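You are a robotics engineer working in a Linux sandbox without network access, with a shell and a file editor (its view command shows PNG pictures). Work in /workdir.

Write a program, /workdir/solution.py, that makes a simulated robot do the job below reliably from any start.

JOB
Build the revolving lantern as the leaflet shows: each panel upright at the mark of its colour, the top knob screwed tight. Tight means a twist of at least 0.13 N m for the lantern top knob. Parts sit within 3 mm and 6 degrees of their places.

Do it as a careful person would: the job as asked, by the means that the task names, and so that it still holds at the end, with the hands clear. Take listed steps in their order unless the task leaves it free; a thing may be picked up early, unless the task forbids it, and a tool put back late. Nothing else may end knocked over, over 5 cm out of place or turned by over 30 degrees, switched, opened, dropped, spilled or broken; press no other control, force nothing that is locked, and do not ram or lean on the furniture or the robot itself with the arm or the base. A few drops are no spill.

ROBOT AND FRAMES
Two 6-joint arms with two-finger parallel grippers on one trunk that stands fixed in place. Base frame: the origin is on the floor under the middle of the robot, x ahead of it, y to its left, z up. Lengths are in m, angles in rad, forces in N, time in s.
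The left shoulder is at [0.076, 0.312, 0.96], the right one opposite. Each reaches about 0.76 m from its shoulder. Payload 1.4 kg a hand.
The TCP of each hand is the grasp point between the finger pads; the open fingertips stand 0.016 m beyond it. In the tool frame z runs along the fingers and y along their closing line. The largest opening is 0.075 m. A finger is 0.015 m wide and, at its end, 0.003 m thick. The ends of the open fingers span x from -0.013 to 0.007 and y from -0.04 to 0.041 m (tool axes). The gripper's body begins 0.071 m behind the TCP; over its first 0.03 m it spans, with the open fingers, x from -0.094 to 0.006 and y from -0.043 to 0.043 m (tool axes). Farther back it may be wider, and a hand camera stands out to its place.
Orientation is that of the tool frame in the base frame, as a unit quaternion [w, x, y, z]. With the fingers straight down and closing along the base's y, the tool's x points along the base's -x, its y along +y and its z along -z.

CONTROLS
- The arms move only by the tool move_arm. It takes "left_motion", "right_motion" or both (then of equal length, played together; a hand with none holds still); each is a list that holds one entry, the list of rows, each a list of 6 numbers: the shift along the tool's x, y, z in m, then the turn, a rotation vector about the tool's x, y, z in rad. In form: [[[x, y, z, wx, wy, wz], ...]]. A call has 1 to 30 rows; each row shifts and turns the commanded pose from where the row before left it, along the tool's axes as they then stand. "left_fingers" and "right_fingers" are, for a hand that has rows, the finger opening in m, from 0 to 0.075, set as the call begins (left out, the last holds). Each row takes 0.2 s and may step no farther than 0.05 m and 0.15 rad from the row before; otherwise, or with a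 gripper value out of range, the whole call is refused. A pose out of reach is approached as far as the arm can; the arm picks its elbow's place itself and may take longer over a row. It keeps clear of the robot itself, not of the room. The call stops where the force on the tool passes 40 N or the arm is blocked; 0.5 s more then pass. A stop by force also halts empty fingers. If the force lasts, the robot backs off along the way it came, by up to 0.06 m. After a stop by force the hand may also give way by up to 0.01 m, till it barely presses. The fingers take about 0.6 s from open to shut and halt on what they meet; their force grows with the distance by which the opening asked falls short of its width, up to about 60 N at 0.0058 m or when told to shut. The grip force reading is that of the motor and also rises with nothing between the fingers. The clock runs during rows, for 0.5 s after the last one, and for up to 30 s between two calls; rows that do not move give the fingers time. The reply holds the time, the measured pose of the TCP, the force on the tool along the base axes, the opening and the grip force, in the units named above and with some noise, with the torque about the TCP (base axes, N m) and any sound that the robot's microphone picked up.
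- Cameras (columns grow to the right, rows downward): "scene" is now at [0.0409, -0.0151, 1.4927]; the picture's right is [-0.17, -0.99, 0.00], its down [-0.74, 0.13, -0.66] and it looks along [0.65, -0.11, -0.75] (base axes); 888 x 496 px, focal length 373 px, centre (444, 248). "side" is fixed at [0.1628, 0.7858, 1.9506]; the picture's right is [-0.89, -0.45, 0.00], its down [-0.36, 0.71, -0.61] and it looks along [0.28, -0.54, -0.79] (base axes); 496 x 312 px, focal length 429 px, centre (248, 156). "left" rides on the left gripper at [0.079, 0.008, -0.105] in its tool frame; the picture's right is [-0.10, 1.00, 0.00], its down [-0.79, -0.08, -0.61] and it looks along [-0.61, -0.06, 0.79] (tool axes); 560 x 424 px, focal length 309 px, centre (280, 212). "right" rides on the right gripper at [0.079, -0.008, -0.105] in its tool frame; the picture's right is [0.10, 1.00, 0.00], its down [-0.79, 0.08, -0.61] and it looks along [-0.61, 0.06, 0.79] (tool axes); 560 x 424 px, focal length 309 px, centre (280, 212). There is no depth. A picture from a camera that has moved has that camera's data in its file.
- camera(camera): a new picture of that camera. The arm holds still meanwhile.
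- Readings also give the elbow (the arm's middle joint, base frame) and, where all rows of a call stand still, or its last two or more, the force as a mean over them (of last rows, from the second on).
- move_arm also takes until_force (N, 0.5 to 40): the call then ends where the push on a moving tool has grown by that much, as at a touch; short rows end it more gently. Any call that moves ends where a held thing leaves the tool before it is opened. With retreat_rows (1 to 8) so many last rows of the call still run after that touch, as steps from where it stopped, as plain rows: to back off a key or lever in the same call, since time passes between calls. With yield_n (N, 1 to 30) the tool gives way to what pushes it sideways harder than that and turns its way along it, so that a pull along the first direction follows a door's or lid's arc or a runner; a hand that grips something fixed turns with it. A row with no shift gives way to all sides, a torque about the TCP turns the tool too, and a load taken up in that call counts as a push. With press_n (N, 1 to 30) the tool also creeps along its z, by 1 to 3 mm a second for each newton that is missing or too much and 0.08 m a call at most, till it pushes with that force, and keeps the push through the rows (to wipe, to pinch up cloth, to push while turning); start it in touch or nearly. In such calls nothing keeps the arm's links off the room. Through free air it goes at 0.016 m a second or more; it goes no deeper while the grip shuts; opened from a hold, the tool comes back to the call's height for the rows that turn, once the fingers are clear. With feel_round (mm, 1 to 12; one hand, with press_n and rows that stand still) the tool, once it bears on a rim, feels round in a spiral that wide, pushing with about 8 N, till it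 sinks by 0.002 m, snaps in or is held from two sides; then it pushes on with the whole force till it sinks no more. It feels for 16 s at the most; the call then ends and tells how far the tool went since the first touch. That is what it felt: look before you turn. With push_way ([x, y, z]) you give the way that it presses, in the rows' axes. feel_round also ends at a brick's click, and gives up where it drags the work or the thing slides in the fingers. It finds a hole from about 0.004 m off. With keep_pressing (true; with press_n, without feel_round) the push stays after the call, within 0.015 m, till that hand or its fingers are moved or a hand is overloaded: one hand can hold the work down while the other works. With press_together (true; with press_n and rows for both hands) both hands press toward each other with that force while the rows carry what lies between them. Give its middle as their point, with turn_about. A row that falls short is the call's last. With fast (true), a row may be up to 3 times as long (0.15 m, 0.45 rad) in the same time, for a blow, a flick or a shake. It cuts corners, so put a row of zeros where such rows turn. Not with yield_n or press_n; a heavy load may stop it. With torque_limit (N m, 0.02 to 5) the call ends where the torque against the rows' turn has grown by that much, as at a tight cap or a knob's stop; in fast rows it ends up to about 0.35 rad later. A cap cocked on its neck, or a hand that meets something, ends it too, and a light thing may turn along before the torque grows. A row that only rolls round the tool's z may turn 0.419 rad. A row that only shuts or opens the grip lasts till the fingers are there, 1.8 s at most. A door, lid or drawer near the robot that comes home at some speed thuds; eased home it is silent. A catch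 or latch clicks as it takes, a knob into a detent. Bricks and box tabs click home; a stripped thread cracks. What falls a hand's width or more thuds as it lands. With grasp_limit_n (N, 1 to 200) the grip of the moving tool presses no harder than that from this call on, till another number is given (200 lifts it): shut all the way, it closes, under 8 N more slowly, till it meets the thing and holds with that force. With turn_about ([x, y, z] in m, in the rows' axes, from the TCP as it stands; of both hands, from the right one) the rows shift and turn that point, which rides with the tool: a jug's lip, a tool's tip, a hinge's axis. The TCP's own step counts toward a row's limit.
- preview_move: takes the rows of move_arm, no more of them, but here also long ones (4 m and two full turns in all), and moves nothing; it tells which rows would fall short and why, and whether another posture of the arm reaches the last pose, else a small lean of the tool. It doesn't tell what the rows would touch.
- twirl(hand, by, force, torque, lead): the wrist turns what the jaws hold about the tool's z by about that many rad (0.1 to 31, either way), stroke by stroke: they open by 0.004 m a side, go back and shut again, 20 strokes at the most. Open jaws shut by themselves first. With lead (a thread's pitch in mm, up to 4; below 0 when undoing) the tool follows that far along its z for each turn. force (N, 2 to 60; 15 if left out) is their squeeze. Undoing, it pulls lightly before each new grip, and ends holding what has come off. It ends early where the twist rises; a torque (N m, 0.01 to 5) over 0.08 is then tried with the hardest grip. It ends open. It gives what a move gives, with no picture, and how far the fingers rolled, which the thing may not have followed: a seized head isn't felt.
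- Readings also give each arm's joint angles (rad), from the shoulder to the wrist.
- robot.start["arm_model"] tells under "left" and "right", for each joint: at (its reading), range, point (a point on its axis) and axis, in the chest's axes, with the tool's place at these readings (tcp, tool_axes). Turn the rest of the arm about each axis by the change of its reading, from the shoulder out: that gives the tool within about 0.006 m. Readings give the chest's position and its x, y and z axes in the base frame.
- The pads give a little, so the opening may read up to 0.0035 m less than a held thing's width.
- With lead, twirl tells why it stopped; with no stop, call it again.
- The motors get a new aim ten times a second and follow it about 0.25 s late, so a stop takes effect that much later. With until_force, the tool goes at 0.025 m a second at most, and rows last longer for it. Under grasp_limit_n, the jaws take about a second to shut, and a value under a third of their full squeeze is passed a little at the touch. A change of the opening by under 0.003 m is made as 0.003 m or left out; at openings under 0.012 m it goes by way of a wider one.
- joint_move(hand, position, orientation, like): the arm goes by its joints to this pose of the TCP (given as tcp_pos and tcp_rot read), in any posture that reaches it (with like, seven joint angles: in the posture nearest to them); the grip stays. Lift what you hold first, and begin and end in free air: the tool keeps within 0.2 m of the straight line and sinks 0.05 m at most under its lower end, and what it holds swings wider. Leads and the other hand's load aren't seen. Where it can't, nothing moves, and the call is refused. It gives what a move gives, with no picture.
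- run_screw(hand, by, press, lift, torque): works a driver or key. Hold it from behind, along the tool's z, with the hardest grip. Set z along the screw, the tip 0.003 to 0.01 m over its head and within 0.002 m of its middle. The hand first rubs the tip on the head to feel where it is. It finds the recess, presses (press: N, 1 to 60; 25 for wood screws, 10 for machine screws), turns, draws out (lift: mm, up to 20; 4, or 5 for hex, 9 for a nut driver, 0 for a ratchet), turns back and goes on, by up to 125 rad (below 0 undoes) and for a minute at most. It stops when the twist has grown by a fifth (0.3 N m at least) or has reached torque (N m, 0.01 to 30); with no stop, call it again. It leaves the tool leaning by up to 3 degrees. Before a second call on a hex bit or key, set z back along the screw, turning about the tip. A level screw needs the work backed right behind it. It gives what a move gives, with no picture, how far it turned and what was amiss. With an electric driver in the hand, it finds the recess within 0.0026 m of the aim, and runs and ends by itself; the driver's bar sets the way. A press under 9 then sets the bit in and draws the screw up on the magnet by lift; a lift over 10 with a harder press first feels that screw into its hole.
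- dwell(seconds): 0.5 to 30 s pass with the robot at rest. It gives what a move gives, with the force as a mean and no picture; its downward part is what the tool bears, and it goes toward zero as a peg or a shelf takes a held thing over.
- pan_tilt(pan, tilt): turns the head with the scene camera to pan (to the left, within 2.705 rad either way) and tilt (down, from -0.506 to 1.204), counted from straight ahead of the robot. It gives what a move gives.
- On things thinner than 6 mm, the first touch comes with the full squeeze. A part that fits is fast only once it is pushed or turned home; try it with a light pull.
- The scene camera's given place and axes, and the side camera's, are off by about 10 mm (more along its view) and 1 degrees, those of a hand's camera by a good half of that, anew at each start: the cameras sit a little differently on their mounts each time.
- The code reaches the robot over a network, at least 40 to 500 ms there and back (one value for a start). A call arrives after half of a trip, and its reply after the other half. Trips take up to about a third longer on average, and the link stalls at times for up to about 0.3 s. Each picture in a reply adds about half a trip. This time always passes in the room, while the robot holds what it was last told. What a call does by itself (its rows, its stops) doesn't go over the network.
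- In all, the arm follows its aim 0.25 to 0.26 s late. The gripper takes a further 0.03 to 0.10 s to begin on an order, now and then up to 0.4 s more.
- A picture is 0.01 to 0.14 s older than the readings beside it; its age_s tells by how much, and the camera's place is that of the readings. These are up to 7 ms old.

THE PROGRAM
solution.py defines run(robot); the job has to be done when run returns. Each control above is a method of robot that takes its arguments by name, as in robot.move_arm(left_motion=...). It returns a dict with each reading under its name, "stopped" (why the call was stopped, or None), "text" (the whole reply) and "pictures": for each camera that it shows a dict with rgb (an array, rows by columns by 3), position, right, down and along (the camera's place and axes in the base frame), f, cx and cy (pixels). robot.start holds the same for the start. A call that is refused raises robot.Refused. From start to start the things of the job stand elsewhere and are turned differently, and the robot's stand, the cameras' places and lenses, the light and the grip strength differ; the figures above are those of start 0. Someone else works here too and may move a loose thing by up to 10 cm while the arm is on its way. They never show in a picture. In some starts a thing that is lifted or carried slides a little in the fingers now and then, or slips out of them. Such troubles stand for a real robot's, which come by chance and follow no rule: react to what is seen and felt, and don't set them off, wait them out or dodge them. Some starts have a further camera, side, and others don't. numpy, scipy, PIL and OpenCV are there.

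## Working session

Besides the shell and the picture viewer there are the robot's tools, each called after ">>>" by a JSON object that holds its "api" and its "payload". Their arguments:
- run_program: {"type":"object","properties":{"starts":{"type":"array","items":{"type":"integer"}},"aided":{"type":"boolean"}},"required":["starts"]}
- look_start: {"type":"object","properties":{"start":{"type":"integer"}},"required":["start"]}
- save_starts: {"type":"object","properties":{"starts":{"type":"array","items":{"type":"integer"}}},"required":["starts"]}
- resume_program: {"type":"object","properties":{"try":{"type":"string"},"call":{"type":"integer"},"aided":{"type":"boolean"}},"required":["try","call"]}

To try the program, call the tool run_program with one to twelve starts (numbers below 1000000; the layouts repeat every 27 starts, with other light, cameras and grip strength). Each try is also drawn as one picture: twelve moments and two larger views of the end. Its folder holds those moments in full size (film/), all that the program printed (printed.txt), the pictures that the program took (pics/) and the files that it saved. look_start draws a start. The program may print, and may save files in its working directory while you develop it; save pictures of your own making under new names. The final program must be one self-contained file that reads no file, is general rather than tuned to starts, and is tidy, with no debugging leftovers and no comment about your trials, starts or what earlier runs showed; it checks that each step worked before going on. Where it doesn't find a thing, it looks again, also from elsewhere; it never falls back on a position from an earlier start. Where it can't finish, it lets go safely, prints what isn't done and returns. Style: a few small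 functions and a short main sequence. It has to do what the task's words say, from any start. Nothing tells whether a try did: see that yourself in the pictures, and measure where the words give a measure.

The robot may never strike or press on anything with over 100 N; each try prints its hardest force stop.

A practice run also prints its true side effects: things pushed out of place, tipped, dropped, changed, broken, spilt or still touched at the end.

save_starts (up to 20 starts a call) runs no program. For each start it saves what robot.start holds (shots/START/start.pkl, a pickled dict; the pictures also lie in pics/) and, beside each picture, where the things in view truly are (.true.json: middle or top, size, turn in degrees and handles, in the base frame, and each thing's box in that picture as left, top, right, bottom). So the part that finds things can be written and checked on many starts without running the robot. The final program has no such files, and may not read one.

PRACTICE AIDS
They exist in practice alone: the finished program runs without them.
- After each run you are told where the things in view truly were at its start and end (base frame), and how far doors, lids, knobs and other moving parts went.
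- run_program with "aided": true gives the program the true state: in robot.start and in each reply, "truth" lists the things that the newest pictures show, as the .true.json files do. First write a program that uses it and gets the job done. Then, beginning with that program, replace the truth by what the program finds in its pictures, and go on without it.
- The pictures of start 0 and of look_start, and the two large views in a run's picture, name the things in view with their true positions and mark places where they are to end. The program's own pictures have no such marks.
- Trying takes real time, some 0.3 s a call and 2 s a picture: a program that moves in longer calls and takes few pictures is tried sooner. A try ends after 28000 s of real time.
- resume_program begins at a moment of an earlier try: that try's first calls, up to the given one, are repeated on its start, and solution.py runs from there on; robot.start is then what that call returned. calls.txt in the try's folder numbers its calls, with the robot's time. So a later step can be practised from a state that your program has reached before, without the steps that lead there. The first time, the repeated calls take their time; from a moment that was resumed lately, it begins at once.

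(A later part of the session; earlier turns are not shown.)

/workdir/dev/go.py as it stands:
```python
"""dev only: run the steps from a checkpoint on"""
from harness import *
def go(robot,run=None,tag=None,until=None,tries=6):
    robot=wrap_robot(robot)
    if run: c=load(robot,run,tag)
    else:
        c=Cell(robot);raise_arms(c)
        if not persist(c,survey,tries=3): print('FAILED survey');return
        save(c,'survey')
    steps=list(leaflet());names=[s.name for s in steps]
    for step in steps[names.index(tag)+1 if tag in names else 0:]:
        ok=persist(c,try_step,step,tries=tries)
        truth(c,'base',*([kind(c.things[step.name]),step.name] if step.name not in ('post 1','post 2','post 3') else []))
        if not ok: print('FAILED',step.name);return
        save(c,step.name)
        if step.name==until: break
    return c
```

>>> {"api": "run_program", "payload": {"starts": [33,35,36,44], "aided": true}}

```text
start 33: the program ran to its end; ended at 1064 s after 583 calls; force stops 0; side effects: ln moon is still touched; picture: runs/028_start33/film.png
truly, at the start (base frame, m): lantern base middle [0.452, 0.004, 0.83], turned -174.0 degrees; battery tea light middle [0.587, 0.103, 0.755], turned -19.0 degrees; paper fish drum middle [0.673, 0.029, 0.774], turned -174.0 degrees; grooved post middle [0.458, 0.324, 0.824], turned -76.0 degrees; grooved post middle [0.469, 0.278, 0.824], turned -76.0 degrees; grooved post middle [0.481, 0.231, 0.824], turned -76.0 degrees; grooved post middle [0.492, 0.185, 0.824], turned -76.0 degrees; carp panel middle [0.536, -0.265, 0.805], turned -76.0 degrees; moon panel middle [0.391, -0.302, 0.805], turned -76.0 degrees; lotus panel middle [0.484, -0.278, 0.805], turned -76.0 degrees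; boat panel middle [0.439, -0.289, 0.805], turned -76.0 degrees; lantern roof middle [0.666, 0.269, 0.752], turned -37.0 degrees; lantern top knob middle [0.623, -0.134, 0.753], turned -141.0 degrees; post block middle [0.475, 0.255, 0.752], turned -76.0 degrees; slotted block middle [0.461, -0.284, 0.753], turned -76.0 degrees
truly, at the end (base frame, m): lantern base middle [0.377, -0.062, 0.83], turned 175.0 degrees; battery tea light middle [0.379, -0.036, 0.773], turned -159.0 degrees; paper fish drum middle [0.378, -0.062, 0.836], turned -148.0 degrees; grooved post middle [0.326, -0.001, 0.824], turned -95.0 degrees; grooved post middle [0.438, -0.01, 0.824], turned -94.0 degrees; grooved post middle [0.429, -0.122, 0.824], turned 175.0 degrees; grooved post middle [0.317, -0.113, 0.824], turned 173.0 degrees; carp panel middle [0.535, -0.265, 0.805], turned -76.0 degrees; moon panel middle [0.322, -0.059, 0.98], turned 83.0 degrees; lotus panel middle [0.374, -0.118, 0.823], turned -4.0 degrees; boat panel middle [0.438, -0.289, 0.805], turned -76.0 degrees; lantern roof middle [0.666, 0.269, 0.752], turned -37.0 degrees; lantern top knob middle [0.38, -0.496, 0.756], turned -117.0 degrees; post block middle [0.475, 0.254, 0.752], turned -76.0 degrees; slotted block middle [0.46, -0.284, 0.753], turned -76.0 degrees
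5] 3.5 [ -4.3   4.2 120.    0.7   0.7   0. ]
  sight 0.91 0.77 slid [-0.5 -0.4  0.4  0.2  0.1  0.6] base [ 0.1 -0.1  0.1] miss [  0.7  -0.7 127.1   0.   -0.    0.5] []
  poke 120 [  0.2  -1.1 123.3] 1 [ -2.6   2.8 120.4   0.4   0.4  -0. ]
  poke 120 [  1.    0.3 123.4] 1 [ -1.4   2.2 120.4   0.4   0.3  -0.1]
  sight 0.92 0.76 slid [-0.5 -0.3  0.   0.1  0.2  0.3] base [ 0.3 -0.1  0.1] miss [ -0.1  -0.4 127.6   0.    0.3   0.4] []
  poke 120 [ -0.4  -0.6 123.4] 3.5 [ -4.3   2.9 119.3   0.6   0.8   0.4]
  poke 120 [  1.7   0.  123.7] 3.5 [  1.9  -1.1 114.5  -0.1  -0.2  -0.1]
  sight 0.84 0.78 slid [ 0.1 -0.1  0.6 -0.   0.4  0.1] base [0.4 0.4 0. ] miss [-0.6  1.3 95.9  0.2  0.3 -0.1] []
  wiggled -3 [ 4.4 -0.8  5.9 -0.  -0.3 -0.5]
  sight 0.56 0.88 slid [-0.1  1.5 -0.8 -1.4 -0.4 -1.3] base [ 0.9  1.9 -0.6] miss [ 3.4  3.   6.   0.3 -0.2 -2.2] [5.3, 3.3]
Trying again: a post leans.
 [base 0.79/330 6] [stand 0.96/68 5] [rack 0.70/166 10] [roof 0.98/117 3] [knob 0.24/14 1]
 inspect knob True 0.71 [ 14.1 -10.1   2.1   0.2   0.3  -0. ]
 reach tip left tilt 30 change [-6.1 -3.2 -1.9 -0.1  0.2 -0.6] 0.69
 reach tip left tilt 20 change [1.3 1.  1.8 0.3 0.1 0.1] 0.84
  sight 0.87 0.85 slid [ 1.3 -1.1  0.2  1.4 -0.4  0.7] base [ 1.6 -7.7 -4.9] miss [  0.2  -2.6 163.1  -1.2  -1.1   0.9] []
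  sight 0.87 0.84 slid [-0.5  1.   0.2 -0.4  0.2 -1. ] base [-0.7  1.5  0.3] miss [ -2.4  -1.7 140.7  -0.1   0.   -0.9] []
  sight 0.88 0.84 slid [-0.1  0.3 -0.  -0.3 -0.  -0.2] base [ 0.2 -0.6 -0.4] miss [ -0.3   1.3 143.2   0.5  -0.1  -0.5] []
  poke 134 [ -0.7  -0.4 138.8] 3.5 [  0.2  -1.2 129.9  -0.3  -0.2   0.1]
  sight 0.87 0.84 slid [ 0.4 -0.3 -0.   0.2 -0.1  0.2] base [-0.1  1.8  0.4] miss [ -0.4  -0.2 124.8  -0.4   0.1   0.1] []
  poke 120 [  0.4   0.  124.5] 6 [ -0.    0.2 114.9  -0.1   0.1   0.1]
  sight 0.8 0.83 slid [-2.9 -0.3  2.1  0.3  0.5  0.8] base [1.  0.5 0.6] miss [ 3.1  1.2 94.9  0.2  0.7  0.5] []
  wiggled -3 [ 4.9 -1.4  6.  -0.  -0.5 -0.4]
  wiggled -2 [ 4.7 -1.7  5.8 -0.1 -0.5 -0.5]
  sight 0.55 0.92 slid [ 1.4  0.5 -2.  -1.2 -0.2 -0.4] base [ 2.1  0.3 -1. ] miss [ 2.4  2.6  5.8  0.7 -0.7 -1.5] [5.1, 3.6]
Trying again: a post leans.
, tilt: [-0.002, 0.998]
Trying again: the left arm stopped: out of reach.
, tilt: [-0.002, 0.998]
Trying again: the left arm stopped: out of reach.
, tilt: [-0.002, 0.998]
Trying again: the left arm stopped: out of reach.
  TRUE base [0.377, -0.062, 0.83] 175.0 0 [  0. 180.]
  TRUE yellow [55.  2.] -92.0 1 [179. 301.]
FAILED yellow

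start 35: the program ran to its end; ended at 1451 s after 749 calls; force stops 0; side effects: none; picture: runs/028_start35/film.png
truly, at the start (base frame, m): lantern base middle [0.468, 0.061, 0.83], turned 98.0 degrees; battery tea light middle [0.613, 0.155, 0.755], turned 71.0 degrees; paper fish drum middle [0.617, -0.139, 0.774], turned -108.0 degrees; grooved post middle [0.425, 0.516, 0.824], turned -92.0 degrees; grooved post middle [0.424, 0.468, 0.824], turned -92.0 degrees; grooved post middle [0.422, 0.42, 0.824], turned -92.0 degrees; grooved post middle [0.421, 0.372, 0.824], turned -92.0 degrees; carp panel middle [0.52, -0.263, 0.805], turned -91.0 degrees; moon panel middle [0.37, -0.259, 0.805], turned -91.0 degrees; lotus panel middle [0.466, -0.261, 0.805], turned -91.0 degrees; boat panel middle [0.42, -0.26, 0.805], turned -91.0 degrees; lantern roof middle [0.59, 0.3, 0.752], turned 159.0 degrees; lantern top knob middle [0.462, -0.151, 0.753], turned -94.0 degrees; post block middle [0.423, 0.444, 0.752], turned -92.0 degrees; slotted block middle [0.443, -0.261, 0.753], turned -91.0 degrees
truly, at the end (base frame, m): lantern base middle [0.343, -0.044, 0.83], turned 89.0 degrees; battery tea light middle [0.368, -0.045, 0.773], turned -104.0 degrees; paper fish drum middle [0.344, -0.044, 0.836], turned -40.0 degrees; grooved post middle [0.4, 0.011, 0.824], turned -92.0 degrees; grooved post middle [0.398, -0.101, 0.824], turned 179.0 degrees; grooved post middle [0.286, -0.099, 0.824], turned 89.0 degrees; grooved post middle [0.288, 0.014, 0.824], turned -90.0 degrees; carp panel middle [0.399, -0.045, 0.823], turned -91.0 degrees; moon panel middle [0.345, 0.012, 0.823], turned 179.0 degrees; lotus panel middle [0.287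, -0.043, 0.823], turned -91.0 degrees; boat panel middle [0.342, -0.1, 0.823], turned 179.0 degrees; lantern roof middle [0.343, -0.044, 0.896], turned 89.0 degrees; lantern top knob middle [0.343, -0.044, 0.93], turned 3.0 degrees; slotted block middle [0.442, -0.261, 0.753], turned -91.0 degrees; post block middle [0.423, 0.444, 0.752], turned -92.0 degrees
44.6 | , tilt: [-0.002, 1.0]
  TRUE base [0.343, -0.044, 0.83] 89.0 0 [  0. 180.]
  TRUE knob [0. 0.] -86.0 0 [174. 207.]
more 1432.5 [-31.9 -10.9 171. ] roll 2.058 F [0.4, 1.5, 0.5] T [-0.03, -0.01, 0.0] w 0.0 44.4 | , tilt: [-0.002, 1.0]
more 1433.7 [-33.7 -12.2 171.4] roll 2.058 F [0.7, 1.1, -0.3] T [0.01, -0.01, -0.02] w 0.0 44.3 | , tilt: [-0.002, 1.0]
more 1434.9 [-34.5 -13.  171.6] roll 2.054 F [0.1, 0.5, 0.7] T [0.01, 0.01, -0.02] w 0.0 44.3 | , tilt: [-0.002, 1.0]
more 1436.1 [-35.2 -13.2 171.4] roll 2.053 F [1.2, -0.6, -0.1] T [-0.04, 0.0, -0.02] w 0.0 44.7 | , tilt: [-0.002, 1.0]
more 1437.3 [-36.1 -13.9 171.2] roll 2.054 F [0.3, 0.8, 0.1] T [-0.03, -0.02, -0.01] w 0.0 44.6 | , tilt: [-0.002, 1.0]
more 1438.5 [-37.7 -14.5 171.1] roll 2.053 F [0.9, 0.7, -0.4] T [-0.03, -0.02, -0.03] w 0.0 44.1 | , tilt: [-0.002, 1.0]
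more 1439.7 [-38.8 -14.5 171.5] roll 2.056 F [-1.0, 0.3, -0.7] T [-0.04, 0.02, 0.01] w 0.0 44.8 | , tilt: [-0.002, 1.0]
  TRUE base [0.343, -0.044, 0.83] 89.0 0 [  0. 180.]
  TRUE knob [0. 0.] -86.0 0 [174. 207.]
more 1441.2 [-40.6 -16.  171.2] roll 2.056 F [1.9, 1.1, 0.3] T [0.03, -0.01, -0.03] w 0.0 45.0 | , tilt: [-0.002, 1.0]
more pressed 1442.0 [-40.7 -16.6 170.9] roll 2.054 F [2.3, 1.2, 1.1] T [-0.07, -0.04, -0.03] w 0.0 44.7 | , tilt: [-0.002, 1.0]
more pressed 1442.8 [-40.7 -17.  171.1] roll 2.054 F [1.2, 1.4, 2.2] T [-0.07, -0.03, 0.01] w 0.0 44.7 | , tilt: [-0.002, 1.0]
more pressed 1443.6 [-40.8 -17.  170.9] roll 2.054 F [1.3, 0.9, 5.2] T [-0.1, -0.02, -0.03] w 0.0 44.0 | , tilt: [-0.002, 1.0]
more pressed 1444.4 [-40.9 -17.8 170.7] roll 2.053 F [1.6, 1.9, 5.4] T [-0.08, -0.02, -0.02] w 0.0 44.6 | , tilt: [-0.002, 1.0]
more pressed 1445.2 [-41.  -18.1 170.6] roll 2.049 F [1.1, 1.5, 6.5] T [-0.12, -0.02, -0.02] w 0.0 44.0 | , tilt: [-0.002, 1.0]
more pressed 1446.0 [-41.3 -18.2 170.6] roll 2.049 F [0.3, 1.6, 6.7] T [-0.11, -0.03, -0.02] w 0.0 44.4 | , tilt: [-0.002, 1.0]
more pressed 1446.9 [-41.9 -18.3 170.4] roll 2.046 F [0.4, 0.6, 7.0] T [-0.18, -0.03, -0.06] w 0.0 44.5 | , tilt: [-0.002, 1.0]
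more pressed 1447.7 [-42.1 -18.6 170.3] roll 2.047 F [0.5, 0.7, 7.4] T [-0.11, -0.03, -0.01] w 0.0 44.4 | , tilt: [-0.002, 1.0]
  TRUE base [0.343, -0.044, 0.83] 89.0 0 [  0. 180.]
  TRUE knob [0. 0.] -86.0 0 [174. 207.]
open 1449.5 [-41.6  -9.2 172.5] roll 2.042 F [-2.7, -0.1, 8.6] T [0.05, 0.01, 0.01] w 0.0398 0.0 | , tilt: [-0.002, 1.0]
  TRUE base [0.343, -0.044, 0.83] 89.0 0 [  0. 180.]
  TRUE knob [0. 0.] -86.0 0 [174. 207.]

start 36: the program ran to its end; ended at 1350 s after 593 calls; force stops 0; side effects: ln boat is still touched; picture: runs/028_start36/film.png
truly, at the start (base frame, m): lantern base middle [0.495, -0.112, 0.83], turned 81.0 degrees; battery tea light middle [0.426, 0.029, 0.755], turned 144.0 degrees; paper fish drum middle [0.676, -0.06, 0.774], turned -108.0 degrees; grooved post middle [0.471, 0.248, 0.824], turned -96.0 degrees; grooved post middle [0.466, 0.201, 0.824], turned -96.0 degrees; grooved post middle [0.461, 0.153, 0.824], turned -96.0 degrees; grooved post middle [0.457, 0.105, 0.824], turned -96.0 degrees; carp panel middle [0.528, -0.354, 0.805], turned -73.0 degrees; moon panel middle [0.385, -0.399, 0.805], turned -73.0 degrees; lotus panel middle [0.477, -0.37, 0.805], turned -73.0 degrees; boat panel middle [0.433, -0.384, 0.805], turned -73.0 degrees; lantern roof middle [0.652, 0.144, 0.752], turned -21.0 degrees; lantern top knob middle [0.648, -0.2, 0.753], turned -66.0 degrees; slotted block middle [0.455, -0.377, 0.753], turned -73.0 degrees; post block middle [0.464, 0.177, 0.752], turned -96.0 degrees
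truly, at the end (base frame, m): lantern base middle [0.381, -0.083, 0.83], turned 84.0 degrees; battery tea light middle [0.407, -0.086, 0.773], turned -133.0 degrees; paper fish drum middle [0.382, -0.083, 0.836], turned -143.0 degrees; grooved post middle [0.443, -0.033, 0.824], turned -96.0 degrees; grooved post middle [0.431, -0.144, 0.824], turned -96.0 degrees; grooved post middle [0.319, -0.132, 0.824], turned 173.0 degrees; grooved post middle [0.331, -0.021, 0.824], turned -96.0 degrees; carp panel middle [0.511, -0.349, 0.805], turned -70.0 degrees; moon panel middle [0.388, -0.027, 0.823], turned -6.0 degrees; lotus panel middle [0.325, -0.077, 0.823], turned 83.0 degrees; boat panel middle [0.171, -0.456, 0.983], turned -57.0 degrees; lantern roof middle [0.652, 0.144, 0.752], turned -21.0 degrees; lantern top knob middle [0.454, -0.498, 0.756], turned -171.0 degrees; post block middle [0.464, 0.176, 0.752], turned -96.0 degrees; slotted block middle [0.438, -0.376, 0.753], turned -70.0 degrees
base 0.85/441 4] [stand 0.93/78 4] [rack 0.54/203 5] [roof 0.97/136 2] [knob 0.89/16 5]
 reach blue right tilt 30 change [-0.9 -7.3  0.7 -2.4  0.3  1.5] 0.94
  sight 0.91 0.84 slid [ 1.  -0.4  1.9  2.5  0.  -0.2] base [ 2.7  3.2 -0.5] miss [ -3.5  -3.9 155.3  -2.1   0.7   0.6] []
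  sight 0.9 0.82 slid [ 0.5 -0.1  0.2 -0.1  0.   0.1] base [-2.4 -0.  -0.3] miss [  0.3  -2.6 140.7  -0.    0.    0.2] []
  sight 0.88 0.84 slid [-0.1  0.2  0.   0.1 -0.  -0.1] base [ 0.7 -0.4  0.1] miss [  0.8  -1.  141.6  -0.   -0.1   0.1] []
  poke 134 [  0.4  -0.3 138.1] 6 [  0.2   0.4 127.1   0.2  -0.2  -0.4]
  sight 0.88 0.81 slid [ 0.4 -0.4  0.2 -0.3 -0.2  0.4] base [-0.3  0.1  0.4] miss [ -1.2   0.5 126.4   0.    0.1   0.2] []
  poke 120 [ -0.3   0.7 123. ] 1 [ -3.8  -2.5 121.6  -0.6   0.7   0.1]
  poke 120 [ -0.7   0.2 121.7] 1 [ -4.8  -3.8 121.7  -0.7   0.9   0.1]
  sight 0.87 0.82 slid [ 1.2  0.5 -0.7  0.4 -0.3 -0.3] base [ 0.3  2.  -0.6] miss [ -0.8   1.2 127.4  -0.6   0.   -0.5] []
  poke 120 [  0.  -0. 122.] 1 [ -4.5  -3.  121.7  -0.3   0.9  -0. ]
  poke 120 [  0.3   0.7 123.1] 6 [  1.4  -0.6 112.8   0.   -0.1   0.3]
  sight 0.82 0.84 slid [-1.9 -0.3  0.8 -0.4  0.7  0.3] base [ 0.2 -1.6  0.2] miss [ 0.5 -0.7 94.4  0.9  0.1  0.5] []
  wiggled -3 [ 3.4 -1.   6.7 -0.4 -0.5  0.4]
  sight 0.65 0.92 slid [-1.5  0.6 -0.6 -1.5 -0.1 -0.9] base [-0.1  2.3  0.4] miss [ 2.3  1.1  5.1  0.5 -0.4 -1. ] [4.8, 4.9]
Trying again: a post leans.
 [base 0.79/454 2] [stand 0.93/78 4] [rack 0.82/145 7] [roof 0.97/136 2] [knob 0.91/16 5]
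 reach tip left tilt 30 change [0. 0. 0. 0. 0. 0.] 0.38
 inspect base True 0.77 [-1.6 -0.6  2.4 -0.2 -0.3 -0.4]
Trying again: the tip is not where it was.
 [base 0.79/456 3] [stand 0.93/78 4] [rack 0.83/145 7] [roof 0.97/136 2] [knob 0.91/16 5]
 reach tip left tilt 30 change [ 0.  0.  0. -0. -0. -0.] 0.38
 inspect base True 0.7 [-0.5 -1.4 -0.7 -0.3  0.7  0.2]
Trying again: the tip is not where it was.
 [base 0.77/456 4] [stand 0.93/78 4] [rack 0.83/145 7] [roof 0.97/136 2] [knob 0.92/16 5]
 reach tip left tilt 30 change [ 0.  0.  0.  0.  0. -0.] 0.42
 inspect base True 0.72 [ 0.6  0.1 -1.6  0.3  0.3 -0. ]
Trying again: the tip is not where it was.
 [base 0.78/455 3] [stand 0.93/78 4] [rack 0.84/145 7] [roof 0.97/136 2] [knob 0.91/16 5]
 reach tip left tilt 30 change [ 0.  0.  0. -0. -0.  0.] 0.4
 inspect base True 0.69 [-0.3 -0.3  0.1 -0.2 -0.  -0.1]
Trying again: the tip is not where it was.
  TRUE base [0.381, -0.083, 0.83] 84.0 0 [  0. 180.]
FAILED blue

start 44: the program ran to its end; ended at 364 s after 156 calls; force stops 0; side effects: none; picture: runs/028_start44/film.png
truly, at the start (base frame, m): lantern base middle [0.498, -0.049, 0.83], turned -111.0 degrees; battery tea light middle [0.56, 0.348, 0.755], turned -94.0 degrees; paper fish drum middle [0.667, -0.115, 0.774], turned 156.0 degrees; grooved post middle [0.445, 0.274, 0.824], turned -82.0 degrees; grooved post middle [0.451, 0.226, 0.824], turned -82.0 degrees; grooved post middle [0.458, 0.179, 0.824], turned -82.0 degrees; grooved post middle [0.465, 0.131, 0.824], turned -82.0 degrees; carp panel middle [0.616, -0.369, 0.805], turned -81.0 degrees; moon panel middle [0.468, -0.393, 0.805], turned -81.0 degrees; lotus panel middle [0.563, -0.378, 0.805], turned -81.0 degrees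; boat panel middle [0.518, -0.385, 0.805], turned -81.0 degrees; lantern roof middle [0.686, 0.312, 0.752], turned -17.0 degrees; lantern top knob middle [0.568, -0.194, 0.753], turned 119.0 degrees; slotted block middle [0.541, -0.381, 0.753], turned -81.0 degrees; post block middle [0.455, 0.203, 0.752], turned -82.0 degrees
truly, at the end (base frame, m): lantern base middle [0.371, -0.078, 0.83], turned -97.0 degrees; battery tea light middle [0.56, 0.348, 0.755], turned -94.0 degrees; paper fish drum middle [0.667, -0.115, 0.774], turned 156.0 degrees; grooved post middle [0.445, 0.274, 0.824], turned -82.0 degrees; grooved post middle [0.451, 0.226, 0.824], turned -82.0 degrees; grooved post middle [0.458, 0.179, 0.824], turned -82.0 degrees; grooved post middle [0.465, 0.131, 0.824], turned -82.0 degrees; carp panel middle [0.602, -0.373, 0.805], turned -81.0 degrees; moon panel middle [0.454, -0.396, 0.805], turned -81.0 degrees; lotus panel middle [0.556, -0.379, 0.805], turned -81.0 degrees; boat panel middle [0.503, -0.388, 0.805], turned -81.0 degrees; lantern roof middle [0.686, 0.312, 0.752], turned -17.0 degrees; lantern top knob middle [0.451, -0.249, 0.756], turned 106.0 degrees

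 inspect roof True 0.97 [ 2.9  4.2 -6.6  0.5 -0.7 -0.3]
 inspect drum True 0.94 [-0.2 -0.4 -1.  -0.2 -0.2 -3.8]
 inspect light True 0.96 [-0.9  2.9 -7.6  0.  -0.1 -0.7]
 inspect knob True 0.87 [  1.2  -1.4   1.6 -20.6   0.3  -0.1]
head [  0.5 -11.   -2.6  -0.9  -0.1  -0.1]
== survey: call 51, 159 s, cpu 38
 [base 0.89/224 3] [stand 0.90/263 2] [rack 0.75/268 1] [roof 0.98/121 3] [drum 0.93/40 3] [light 0.89/13 2] [knob 0.80/15 5]
shift rack by yellow [11.3 38.4 -0.3  0.   0.  -0. ] 0
 reach yellow right tilt 15 change [-0.4 -0.9  0.2  4.5  0.2 -1.6] 0.89
 inspect rack True 0.87 [-2.3  1.1 -4.6  0.3  0.9 -0.1]
shift rack by yellow [ 9.1 30.  -0.   0.  -0.  -0. ] 0
 reach yellow right tilt 10 change [-0.3 -2.8 -0.4  0.5  0.3  0.2] 0.9
 inspect rack True 0.92 [ 1.3 -0.8 -4.6  1.3  1.  -0.2]
shift rack by yellow [ 7.9 27.  -0.5  0.  -0.  -0. ] 0
 reach yellow right tilt 10 change [-1.1 -0.1 -0.6  4.1  0.4 -1.3] 0.88
 inspect rack True 0.78 [-3.2 14.5 -4.9  0.9  0.5  0.1]
regrasp knob right 5 5 lean 90 [ 0.36 -0.24] False
 reach knob right tilt 5 change [-0.6 -2.  -0.2 -0.1  0.2  1.4] 0.78
 inspect knob True 0.7 [-3.4 -2.1 -1.4  1.7  0.8 -0. ]
regrasp knob right 20 49 lean 20 [ 0.45 -0.26] False
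 reach knob right tilt 20 change [ 0.7  2.1 -3.5  0.2 -0.2 -0.5] 0.8
 inspect knob True 0.63 [   2.4    1.1   -3.2  -20.7   12.6 -117.5]
shift base by base [  64.2 -112.3    0.     0.     0.    16.3] 0.01
 reach base right tilt 25 change [-1.4 -1.3  0.7  0.  -0.2  0. ] 0.92
 inspect base True 0.89 [-3.4  5.2 -0.1  0.   0.4 -8.5]
Trying again: the light is out of reach.
 [base 0.94/231 4] [stand 0.90/263 2] [rack 0.73/273 3] [roof 0.98/121 3] [drum 0.94/40 3] [light 0.89/13 2] [knob 0.86/14 2]
shift base by base [-0.4 -8.5  0.1 -0.1 -0.4  9.3] 0.01
 reach base right tilt 15 change [ 0.4  0.2  0.3  0.1 -0.  -0.1] 0.91
 inspect base True 0.91 [ 0.   0.8 -0.2  0.1  0.4 -1.2]
Trying again: the light is out of reach.
 [base 0.93/232 3] [stand 0.90/262 2] [rack 0.72/273 3] [roof 0.98/121 3] [drum 0.94/40 3] [light 0.89/13 2] [knob 0.86/14 2]
Trying again: the light is out of reach.
 [base 0.93/232 3] [stand 0.90/262 2] [rack 0.72/273 3] [roof 0.98/121 3] [drum 0.94/40 3] [light 0.89/13 2] [knob 0.85/14 2]
Trying again: the light is out of reach.
 [base 0.92/232 3] [stand 0.90/263 2] [rack 0.73/273 3] [roof 0.98/121 3] [drum 0.93/40 3] [light 0.91/13 2] [knob 0.85/14 2]
Trying again: the light is out of reach.
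  TRUE base [0.371, -0.078, 0.83] -97.0 0 [  0. 180.]
FAILED light
```

```bash
cd /workdir; grep -vE "^  sight|^  poke|^ \[|^ inspect|TRUE base|^head" runs/028_start35/printed.txt | sed -e 's/  */ /g' | cut -c1-230 | head -64; ls -tr --time-style=full-iso -l runs/028_start35/ck*.pkl | awk '{printf "%s ",substr($7,1,5)}'
```

```text
calibration 4.2 [array([ 2.4, 0.2, 0.6, 2.1, -0.4, 1.8]), array([ 1.5, 0.1, 0.1, -1.4, 0.2, 0.9])] [0.4651 0.0751 0.74 ] 100.07407985976644
== survey: call 51, 140 s, cpu 28
regrasp knob right 20 50 lean 20 [ 0.36 -0.46] False
 reach knob right tilt 20 change [ 2.5 1.3 -1.1 -0.2 -0.1 0.6] 0.86
shift base by base [-91.4 143.3 0. 0. 0. -15.1] 0.01
 reach base left tilt 20 change [-1.6 1.1 0.8 0.2 -0.5 0.2] 0.93
 reach light left tilt 15 change [-1.6 -0.4 -1. 0.5 -0.4 -2.2] 0.9
 down [ 0.5 0.2 2.6 0.2 0.2 -0.2]
 TRUE light [ -1. -26.] -192.0 0 [18. 49.]
== light: call 113, 269 s, cpu 38
 reach drum right tilt 30 change [-0.3 0.2 1.3 -0.7 -0.3 -1.5] 0.86
Trying again: the drum does not go in.
 down [ 0.6 0.5 -1.1 0.1 -0.2 0.2]
 TRUE drum [ 0. -1.] -128.0 0 [ 62. 130.]
== drum: call 265, 486 s, cpu 53
 reach post 1 left tilt 5 change [-0.3 0.5 -0.2 1. -0.8 0.6] 0.87
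 down [ 0.4 0.4 -0.3 0.1 -0. 0.1]
== post 1: call 295, 534 s, cpu 58
 reach post 2 left tilt 15 change [-2. 3. -0.9 -0.3 -0.2 0.1] 0.98
 down [-0.5 0.6 -1. 0. -0. 0.1]
== post 2: call 330, 599 s, cpu 67
 reach post 3 left tilt 25 change [-1.7 -2.6 0.5 -0.6 -0.2 0.9] 0.94
 down [-0.7 -0.4 -0.3 -0.2 -0. -0.1]
== post 3: call 365, 656 s, cpu 73
 reach post 4 left tilt 10 change [-0.3 -0.4 2. 0.2 -2.7 0.8] 0.78
 down [-0. 0.6 -1.2 0.1 0.2 -0.1]
 TRUE post [ 56. -56.] -179.0 0 [ 10. 158.]
 TRUE post [-56. -57.] 90.0 0 [ 10. 158.]
 TRUE post [-56. 55.] 1.0 0 [ 10. 158.]
 TRUE post [56. 55.] -180.0 0 [ 10. 158.]
== post 4: call 401, 716 s, cpu 84
 reach green right tilt 30 change [-1.5 1.6 1.2 -3.7 -0.5 1.8] 0.88
 down [ 0. 1.4 0.4 -0.2 0.2 -0.3]
 TRUE green [ 0. 56.] -181.0 0 [ 24. 143.]
== green: call 448, 796 s, cpu 95
 reach yellow right tilt 35 change [-0.6 -0.1 0.5 -1.2 0. 0.6] 0.9
 down [-0.6 -0.2 -0.1 -0.1 -0.1 -0. ]
 TRUE yellow [55. -1.] 90.0 0 [ 24. 143.]
== yellow: call 504, 898 s, cpu 118
 reach blue right tilt 30 change [ 0.8 -0.7 -0.3 -0.1 0.1 -0.5] 0.95
 down [ 0.1 0.4 -0.4 0.1 -0. -0. ]
 TRUE blue [-56. -1.] 90.0 0 [ 24. 143.]
== blue: call 552, 980 s, cpu 131
 reach red right tilt 25 change [ 1.9 0.7 -1.8 -0.1 -0.1 -0.1] 0.99
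 down [ 0.4 0.2 0.3 -0.3 -0.2 0.1]
 TRUE red [ 1. -57.] -180.0 1 [ 24. 143.]
== red: call 603, 1061 s, cpu 142
 reach roof left tilt 20 change [ 0. 0. 0. -0. -0. 0.] 0.26
Trying again: the roof is not where it was.
 reach roof left tilt 25 change [ 1.2 -0.1 0.2 -0.3 -0. 0.4] 0.97
 down [ 0.1 -0.6 1.9 -0.2 0.1 -0.1]
 TRUE roof [ 0. -1.] 0.0 0 [144. 168.]
== roof: call 652, 1150 s, cpu 161
 reach knob right tilt 20 change [ 3.5 0.6 -1.7 -0.7 -0.1 -2.4] 0.63
 down [ 0.4 0.9 1.6 0. 0. -0. ]
 TRUE knob [0. 0.] -98.0 0 [174. 207.]
== knob: call 693, 1242 s, cpu 195
 reach knob right tilt 0 change [-2. -1.8 0.9 0.3 0.2 -0.1] 0.94
== round: call 699, 1264 s, cpu 195
 TRUE knob [0. 0.] -98.0 0 [174. 207.]
twirl 1328.0 [ -4.2 -0.5 173.6] roll 2.054 F [1.6, 1.6, 0.6] T [-0.04, -0.04, 0.02] w 0.0749 0.0 | fingers rolled: 0.052; strokes: 3
 TRUE knob [0. 0.] -98.0 0 [174. 207.]
shut 1329.5 [ -4.6 0.1 174. ] roll 2.053 F [1.2, 0.0, 1.2] T [-0.07, -0.16, 0.01] w 0.023 57.9 | , tilt: [-0.002, 1.0]
back 1332.1 [ -4.3 -3.2 174.7] roll 1.285 F [-1.2, -0.7, 0.0] T [-0.03, -0.33, -0.23] w 0.023 58.1 | , tilt: [-0.002, 1.0]
03:03 03:07 03:15 03:17 03:19 03:22 03:24 03:28 03:32 03:36 03:40 03:44 03:48 03:48 03:55 
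```

```bash
cd /workdir; ls; wc -l src/*.py dev/*.py; cat solution.py; ls runs | tail -20
```

```text
dev
old
pics
runs
shots
solution.py
src
start0
   109 src/p1_geometry.py
   140 src/p2_shapes.py
    70 src/p3_parts.py
   283 src/p4_vision.py
   214 src/p5_arm.py
   343 src/p6_cell.py
   326 src/p7_handling.py
   245 src/p8_job.py
    87 dev/ba.py
    43 dev/bafinger.py
    34 dev/dry.py
    10 dev/ed.py
    17 dev/go.py
    35 dev/harness.py
    39 dev/kin.py
    18 dev/kin0.py
    18 dev/kinerr.py
    29 dev/lib.py
    14 dev/mock.py
    33 dev/rb.py
    13 dev/sheet.py
    12 dev/spy.py
    19 dev/t_survey.py
    29 dev/tile.py
    30 dev/tints.py
    18 dev/truthworld.py
    10 dev/zoom.py
  2238 total
import sys;sys.path.insert(0,'/workdir/dev')
from go import *
def run(robot):
    c=go(robot,tries=5)
    if not c: return
    robot=c.robot;s=int(os.getcwd().split('start')[-1])
    base,knob=c.things['base'],c.things['knob']
    def get(c):
        c.plan=plan_move(c,knob,knob.pose[None],0,0,for_twirling(c));reach_for(c,c.plan)
    if not persist(c,get,tries=3): return
    arm=c.plan.arm;n=arm.name;save(c,'round')
    def tell(r,tag):
        arm.note(r);print(tag,r['time_s'],show(gap(base.pose,arm.pose))[:3],'roll',r[n+'_joint angles'][-1],'F',r[n+'_contact_force'],'T',r[n+'_ft_torque'],'w',r[n+'_gripper_width'],r[n+'_finger_force'],'|',r['text'].split('head pan')[-1].split('\n',1)[-1].replace('\n','; '))
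    def look():
        debug(c,c.view(arm),'twirled');truth(c,'base','knob')
        return [t['foot_top_z'][0] for t in robot.truth if 'knob' in t['name']][0]
    def roll(a,rows=1,**o): return robot.move_arm(**{n+'_motion':[[[0,0,0,0,0,a]]*rows+[[0]*6]*2]},**o)
    z0=look()
    for i in range(8):
        r=robot.twirl(hand=n,by=9,force=(15,25)[s%2],torque=0.2,lead=1);tell(r,'twirl');z=look()
        if r['stopped']: break
        if i==0 and z>z0-.0005:
            tell(robot.move_arm(**{n+'_motion':[[[0]*6]],n+'_fingers':0.0},grasp_limit_n=200),'shut')
            tell(roll(-.1,8),'back');tell(roll(.1,16,press_n=5),'pressed');look()
    save(c,'twirled')
    tell(robot.move_arm(**{n+'_motion':[[[0]*6]*3],n+'_fingers':0.04},grasp_limit_n=200),'open')
    if s%2==0:
        tell(roll(-.05),'free');tell(roll(-.05),'free');tell(roll(.05),'free');tell(roll(.05),'free')
    tell(robot.move_arm(**{n+'_motion':[[[0]*6]*5],n+'_fingers':0.0},grasp_limit_n=200),'shut')
    if s%2==0:
        for i in range(10): tell(roll(-.025),'undo')
        look()
    for i in range(22):
        tell(roll(.025),'more')
        if i%7==6: look()
    for i in range(8): tell(roll(.025,press_n=15,keep_pressing=True),'more pressed')
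    look()
    tell(robot.move_arm(**{n+'_motion':[[[0]*6]*3],n+'_fingers':0.04}),'open')
    robot.move_arm(**{n+'_motion':[[[0,0,-.02,0,0,0]]*2]});look()
012_start27
013_start27
014_start27
015_start27
016_start27
017_start27
018_start27
019_start27
020_start27
021_start27
022_start27
023_start27
024_start30
025_start30
026_start30
027_start31
028_start33
028_start35
028_start36
028_start44
```

```bash
cd /workdir; cat src/p1_geometry.py src/p2_shapes.py src/p3_parts.py
```

```text
import itertools
from collections import namedtuple

import cv2
import numpy as np
from scipy.optimize import least_squares
from scipy.sparse.csgraph import dijkstra
from scipy.spatial import ConvexHull, cKDTree
from scipy.spatial.transform import Rotation

MM = 0.001
DEG = np.pi / 180
UP = np.array([0.0, 0.0, 1.0])
TABLE = 0.74
SIDE = {"left": 1, "right": -1}


class Trouble(Exception):
    """A step did not work out."""


class Lost(Trouble):
    """A part is not where it should be, and has to be looked for."""

    def __init__(self, part, what):
        super().__init__(f"the {part.name} {what}")
        self.part = part


# ---------------------------------------------------------------- frames

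def turn(vector):
    return Rotation.from_rotvec(np.reshape(vector, (-1, 3))).as_matrix().reshape(np.shape(vector) + (3,))


def rx(a):
    return turn(np.multiply.outer(a, [1, 0, 0]))


def ry(a):
    return turn(np.multiply.outer(a, [0, 1, 0]))


def rz(a):
    return turn(np.multiply.outer(a, UP))


def frame(R=np.eye(3), p=(0, 0, 0)):
    """A 4 x 4 pose, or a stack of them."""
    T = np.zeros(np.broadcast_shapes(np.shape(R)[:-2], np.shape(p)[:-1]) + (4, 4))
    T[..., :3, :3], T[..., :3, 3], T[..., 3, 3] = R, p, 1
    return T


def inverse(T):
    return np.linalg.inv(T)


def apply(T, points):
    points = np.asarray(points)
    return points @ T[..., :3, :3].swapaxes(-1, -2) + (T[..., None, :3, 3] if points.ndim > 1 else T[..., :3, 3])


def shifted(T, by):
    return frame(T[..., :3, :3], T[..., :3, 3] + by)


def nudge(d):
    """The frame that a shift and a rotation vector lead to."""
    return frame(turn(d[..., 3:]), d[..., :3])


def gap(A, B):
    """The shift and the rotation vector from frame A to frame B, in A's axes."""
    D = inverse(A) @ B
    shift = D[..., :3, 3]
    return np.concatenate([shift, Rotation.from_matrix(D[..., :3, :3].reshape(-1, 3, 3)).as_rotvec().reshape(shift.shape)], -1)


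def norm(v):
    return np.linalg.norm(v, axis=-1)


def unit(v):
    return v / (norm(v)[..., None] + 1e-12)


def heading(v):
    return np.arctan2(v[..., 1], v[..., 0])


def wrap(a, period=2 * np.pi):
    return (a + period / 2) % period - period / 2


def lean(T):
    """How far the frame's z axis is from upright."""
    return np.arccos(np.clip(T[..., 2, 2], -1, 1))


def upright(T):
    """The frame turned the shortest way so that its z axis points up."""
    return frame(turn(unit(np.cross(T[:3, 2], UP)) * lean(T)) @ T[:3, :3], T[:3, 3])


def degrees(*span):
    return np.arange(*span) * DEG


# ---------------------------------------------------------------- shapes

MATERIALS = ["table", "red", "wood", "block", "brass", "white", "yellow", "green", "blue", "grey", "other"]
M = {name: i for i, name in enumerate(MATERIALS)}


def box(material, *levels, at=(0, 0)):
    """A convex stack of rectangles: levels are (z, half width, half depth) in mm."""
    return material, np.array([(at[0] + i * a, at[1] + j * b, z)
                               for z, a, b in levels for i in (-1, 1) for j in (-1, 1)]) * MM


def lathe(material, *levels, at=(0, 0), sides=24):
    """A convex stack of circles: levels are (z, radius) in mm."""
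    angles = np.arange(sides) * 2 * np.pi / sides
    return material, np.array([(at[0] + 1.005 * r * np.cos(a), at[1] + 1.005 * r * np.sin(a), z)
                               for z, r in levels for a in angles]) * MM


def patch(material, z, a, b, at=(0, 0)):
    """A flat mark or the mouth of a hole."""
    return box(material, (z, a, b), (z + 0.04, a, b), at=at)


def disc(z, r, at=(0, 0)):
    """The mouth of a round hole."""
    return lathe("other", (z, r), (z + 0.04, r), at=at)


def quarter(solid, k):
    return solid[0], solid[1] @ rz(k * np.pi / 2).T


def edge_points(hull, spacing):
    """Along each edge: points, the edge's way, its faces' normals, a flat mark's normal, the spacing, the sharpness."""
    flat = hull.max_bound - hull.min_bound < 0.5 * MM
    for i, neighbours in enumerate(hull.neighbors):
        for corner, j in enumerate(neighbours):
            m, n = hull.equations[i, :3], hull.equations[j, :3]
            a, b = hull.points[np.delete(hull.simplices[i], corner)]
            length = norm(b - a)
            if i < j and m @ n < 0.9999 and length > 0.3 * MM:
                count = max(1, round(length / spacing))
                for t in (np.arange(count) + 0.5) / count:
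                    yield np.r_[a + t * (b - a), (b - a) / length, m, n, flat, length / count, m @ n < 0.7]


def skin_points(hulls, spacing):
    """Points all over the hulls' faces, their corners first."""
    points = [hull.points[hull.vertices] for hull in hulls]
    for a, b, c in np.vstack([hull.points[hull.simplices] for hull in hulls]):
        steps = np.linspace(0, 1, int(2 * max(norm(b - a), norm(c - a), norm(c - b)) / spacing) + 2)
        points.append(np.array([a + u * (b - a) + v * (c - a) for u in steps for v in steps if u + v < 1.001]))
    points = np.vstack(points)
    return points[np.unique(np.round(points / spacing), axis=0, return_index=True)[1]]


class Shape:
    """Convex solids, with points on their edges for fitting and on their faces for keeping clear."""

    def __init__(self, solids, spacing=2.5 * MM, skin=5 * MM):
        hulls = [ConvexHull(points) for _, points in solids]
        faces = [np.unique(h.equations.round(7), axis=0) for h in hulls]
        most = max(map(len, faces))
        self.solids = solids
        self.planes = np.array([np.vstack([f] + [f[:1]] * (most - len(f))) for f in faces])
        self.material = np.array([M[name] for name, _ in solids])
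        self.centres = np.array([(h.min_bound + h.max_bound) / 2 for h in hulls])
        self.radii = np.array([norm(h.points - c).max() for h, c in zip(hulls, self.centres)])
        self.corners = np.vstack([points for _, points in solids])
        self.middle = (self.corners.min(0) + self.corners.max(0)) / 2
        self.skin = skin_points(hulls, skin)
        rows = np.array([row for hull in hulls for row in edge_points(hull, spacing)])
        self.points, self.tangents, self.sides = rows[:, :3], rows[:, 3:6], rows[:, 6:12].reshape(-1, 2, 3)
        self.flat, self.length = rows[:, 12:15], rows[:, 15]
        self.sharp = (rows[:, 16] > 0) & ~self.flat.any(1)

    def cast(self, origin, rays):
        """How far each unit ray goes till it meets the shape, and the material there."""
        to = self.centres - origin
        along = rays @ to.T
        i, k = np.nonzero((to ** 2).sum(1) - along ** 2 < self.radii ** 2)
        depth = np.full(along.shape, np.inf)
        rate = np.einsum("npk,nk->np", self.planes[k, :, :3], rays[i]) + 1e-12
        t = -(self.planes @ np.r_[origin, 1])[k] / rate
        enter, leave = np.where(rate < 0, t, -np.inf).max(1), np.where(rate > 0, t, np.inf).min(1)
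        depth[i, k] = np.where((enter < leave) & (enter > 0), enter, np.inf)
        return depth.min(1), self.material[depth.argmin(1)]


class Body:
    """A shape at a place. It moves with its parent, if it has one."""

    def __init__(self, name, shape, local=np.eye(4), parent=None):
        self.name, self.shape, self.local, self.parent, self.children = name, shape, local, None, []
        self.attach(parent)
        self.local = local

    @property
    def pose(self):
        return self.parent.pose @ self.local if self.parent else self.local

    @pose.setter
    def pose(self, T):
        self.local = inverse(self.parent.pose) @ T if self.parent else T

    @property
    def middle(self):
        return apply(self.pose, self.shape.middle)

    def attach(self, parent):
        T = self.pose
        if self.parent:
            self.parent.children.remove(self)
        if parent:
            parent.children.append(self)
        self.parent, self.pose = parent, T

    def family(self):
        return [self] + [body for child in self.children for body in child.family()]

    def cast(self, origin, rays):
        T = self.pose
        return self.shape.cast((origin - T[:3, 3]) @ T[:3, :3], rays @ T[:3, :3])


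def cast(bodies, origin, rays):
    """Per ray: the distance to the nearest body, its material and its number (-1 for none)."""
    depth, material, owner = np.full(len(rays), np.inf), np.full(len(rays), M["other"]), np.full(len(rays), -1)
    for number, body in enumerate(bodies):
        d, m = body.cast(origin, rays)
        nearer = d < depth
        depth[nearer], material[nearer], owner[nearer] = d[nearer], m[nearer], number
    return depth, material, owner


def skin(bodies):
    return np.vstack([apply(body.pose, body.shape.skin) for body in bodies] + [np.zeros((0, 3))])


# ---------------------------------------------------------------- the kit and the arm (mm; z = 0 at a part's foot)

MARKS = {"yellow": 0, "green": 1, "blue": 2, "red": 3}


def base_shape():
    solids = [box("red", (0, 76, 76), (22, 76, 76)), disc(22, 16, (0, -26)),
              lathe("brass", (22, 2.9), (178, 2.9), (179.5, 1.8)), lathe("brass", (106.6, 6.9), (109.8, 6.9))]
    for colour, k in MARKS.items():
        flats = (patch("other", 22, 5.3, 5.3, (56, 56)), patch("white", 22, 5.9, 30.1, (68, 0)),
                 patch(colour, 22.1, 3.9, 28.1, (68, 0)))
        solids += [quarter(flat, k) for flat in flats]
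    return Shape(solids, 4 * MM, 4 * MM)


def roof_shape():
    holes = (patch("other", 9, 5.6, 5.6, (56, 56)), patch("other", 9, 16, 16, (28, 28)))
    return Shape([box("red", (0, 73, 73), (9, 73, 73)), lathe("red", (9, 11.9), (24, 11.9)), disc(24, 3.6)]
                 + [quarter(hole, k) for hole in holes for k in range(4)], 4 * MM)


def post_shape():
    rail = "wood", np.vstack([box("wood", (19, 3.1, 3.1), (129, 3.1, 3.1), at=(5.9, 5.9))[1],
                              box("wood", (15, 2.9, 2.9), (133, 2.9, 2.9), at=(6.1, 6.1))[1]])
    core = box("wood", (0, 3.3, 3.3), (2.5, 4.95, 4.95), (145.5, 4.95, 4.95), (148, 3.3, 3.3))
    return Shape([core] + [quarter(rail, k) for k in range(4)], skin=4 * MM)


def panel_shape(colour):
    faces = [box(colour, (6.3, 44.2, 0.02), (112.7, 44.2, 0.02), at=(0, side * 2.07)) for side in (-1, 1)]
    return Shape([box("wood", (0, 50.5, 2.05), (119, 50.5, 2.05))] + faces, 3 * MM)


def finger_shape(side):
    a, b, c = (6.08, 2.36, 16), (5.35, -0.1, 16), (-4.87, -0.1, 16.2)
    d, e, f = (7.0, 6.77, -12.32), (-14.6, -0.2, 5.4), (7.0, 0.3, -12.32)
    root = [(7.95, 20.69, -48), (-60.48, 2.38, -48), (7.95, 3, -48)]
    return Shape([("grey", np.array(points) * [1, side, 1] * MM) for points in ([a, b, c, d, e, f], [d, e, f] + root)],
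                 1 * MM, 4 * MM)


def palm_shape(side):
    return Shape([box("grey", (-101, 50, 44), (-70, 50, 44), at=(-44, 0)),
                  box("grey", (-70, 48, 30), (-56, 48, 30), at=(-42, 0)),
                  lathe("grey", (-200, 36), (-101, 32), at=(-44, 0), sides=8),
                  box("grey", (-121, 42, 5), (-109, 42, 5), at=(28, 6 * side)),
                  box("grey", (-128, 14, 14), (-104, 14, 14), at=(84, 8 * side))], 20 * MM, 8 * MM)


def link_shape(material, length, half_width):
    return Shape([box(material, (-40, half_width, half_width), (length + 40, half_width, half_width))], 0.1, 18 * MM)


SHAPES = {
    "base": base_shape(), "roof": roof_shape(), "post": post_shape(),
    "light": Shape([lathe("white", (0, 15), (17, 15)), lathe("brass", (17, 2), (22, 3.6), (31, 0.6))], 2 * MM, 4 * MM),
    "drum": Shape([lathe("white", (0, 40), (52, 40)), lathe("wood", (52, 7.9), (68, 7.9))], 3 * MM),
    "knob": Shape([lathe("brass", (0, 11), (2, 12.6), (15.7, 12.6), (20.5, 6.6)),
                   lathe("brass", (20.5, 6.6), (24.7, 7.7), (33, 0.8))], 1.5 * MM, 3 * MM),
    "stand": Shape([box("block", (0, 100, 40), (24, 100, 40))], 5 * MM, 6 * MM),
    "rack": Shape([box("block", (0, 65, 100), (26, 65, 100))], 5 * MM, 6 * MM),
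    "leaflet": Shape([("white", np.vstack([box("white", (0, 1.5, 210))[1], box("white", (260, 1.5, 210), at=(158, 0))[1]]))],
                     10 * MM, 10 * MM),
    **{colour: panel_shape(colour) for colour in [*MARKS, "other"]},
}
FINGERS = {side: finger_shape(side) for side in (1, -1)}
KNUCKLE = Shape([box("grey", (-70, 48, 12), (-48, 48, 12), at=(-41, 0))], 20 * MM, 8 * MM)
LINKS = [link_shape("white", 264, 40), link_shape("white", 252, 36), link_shape("grey", 70, 48)]
```

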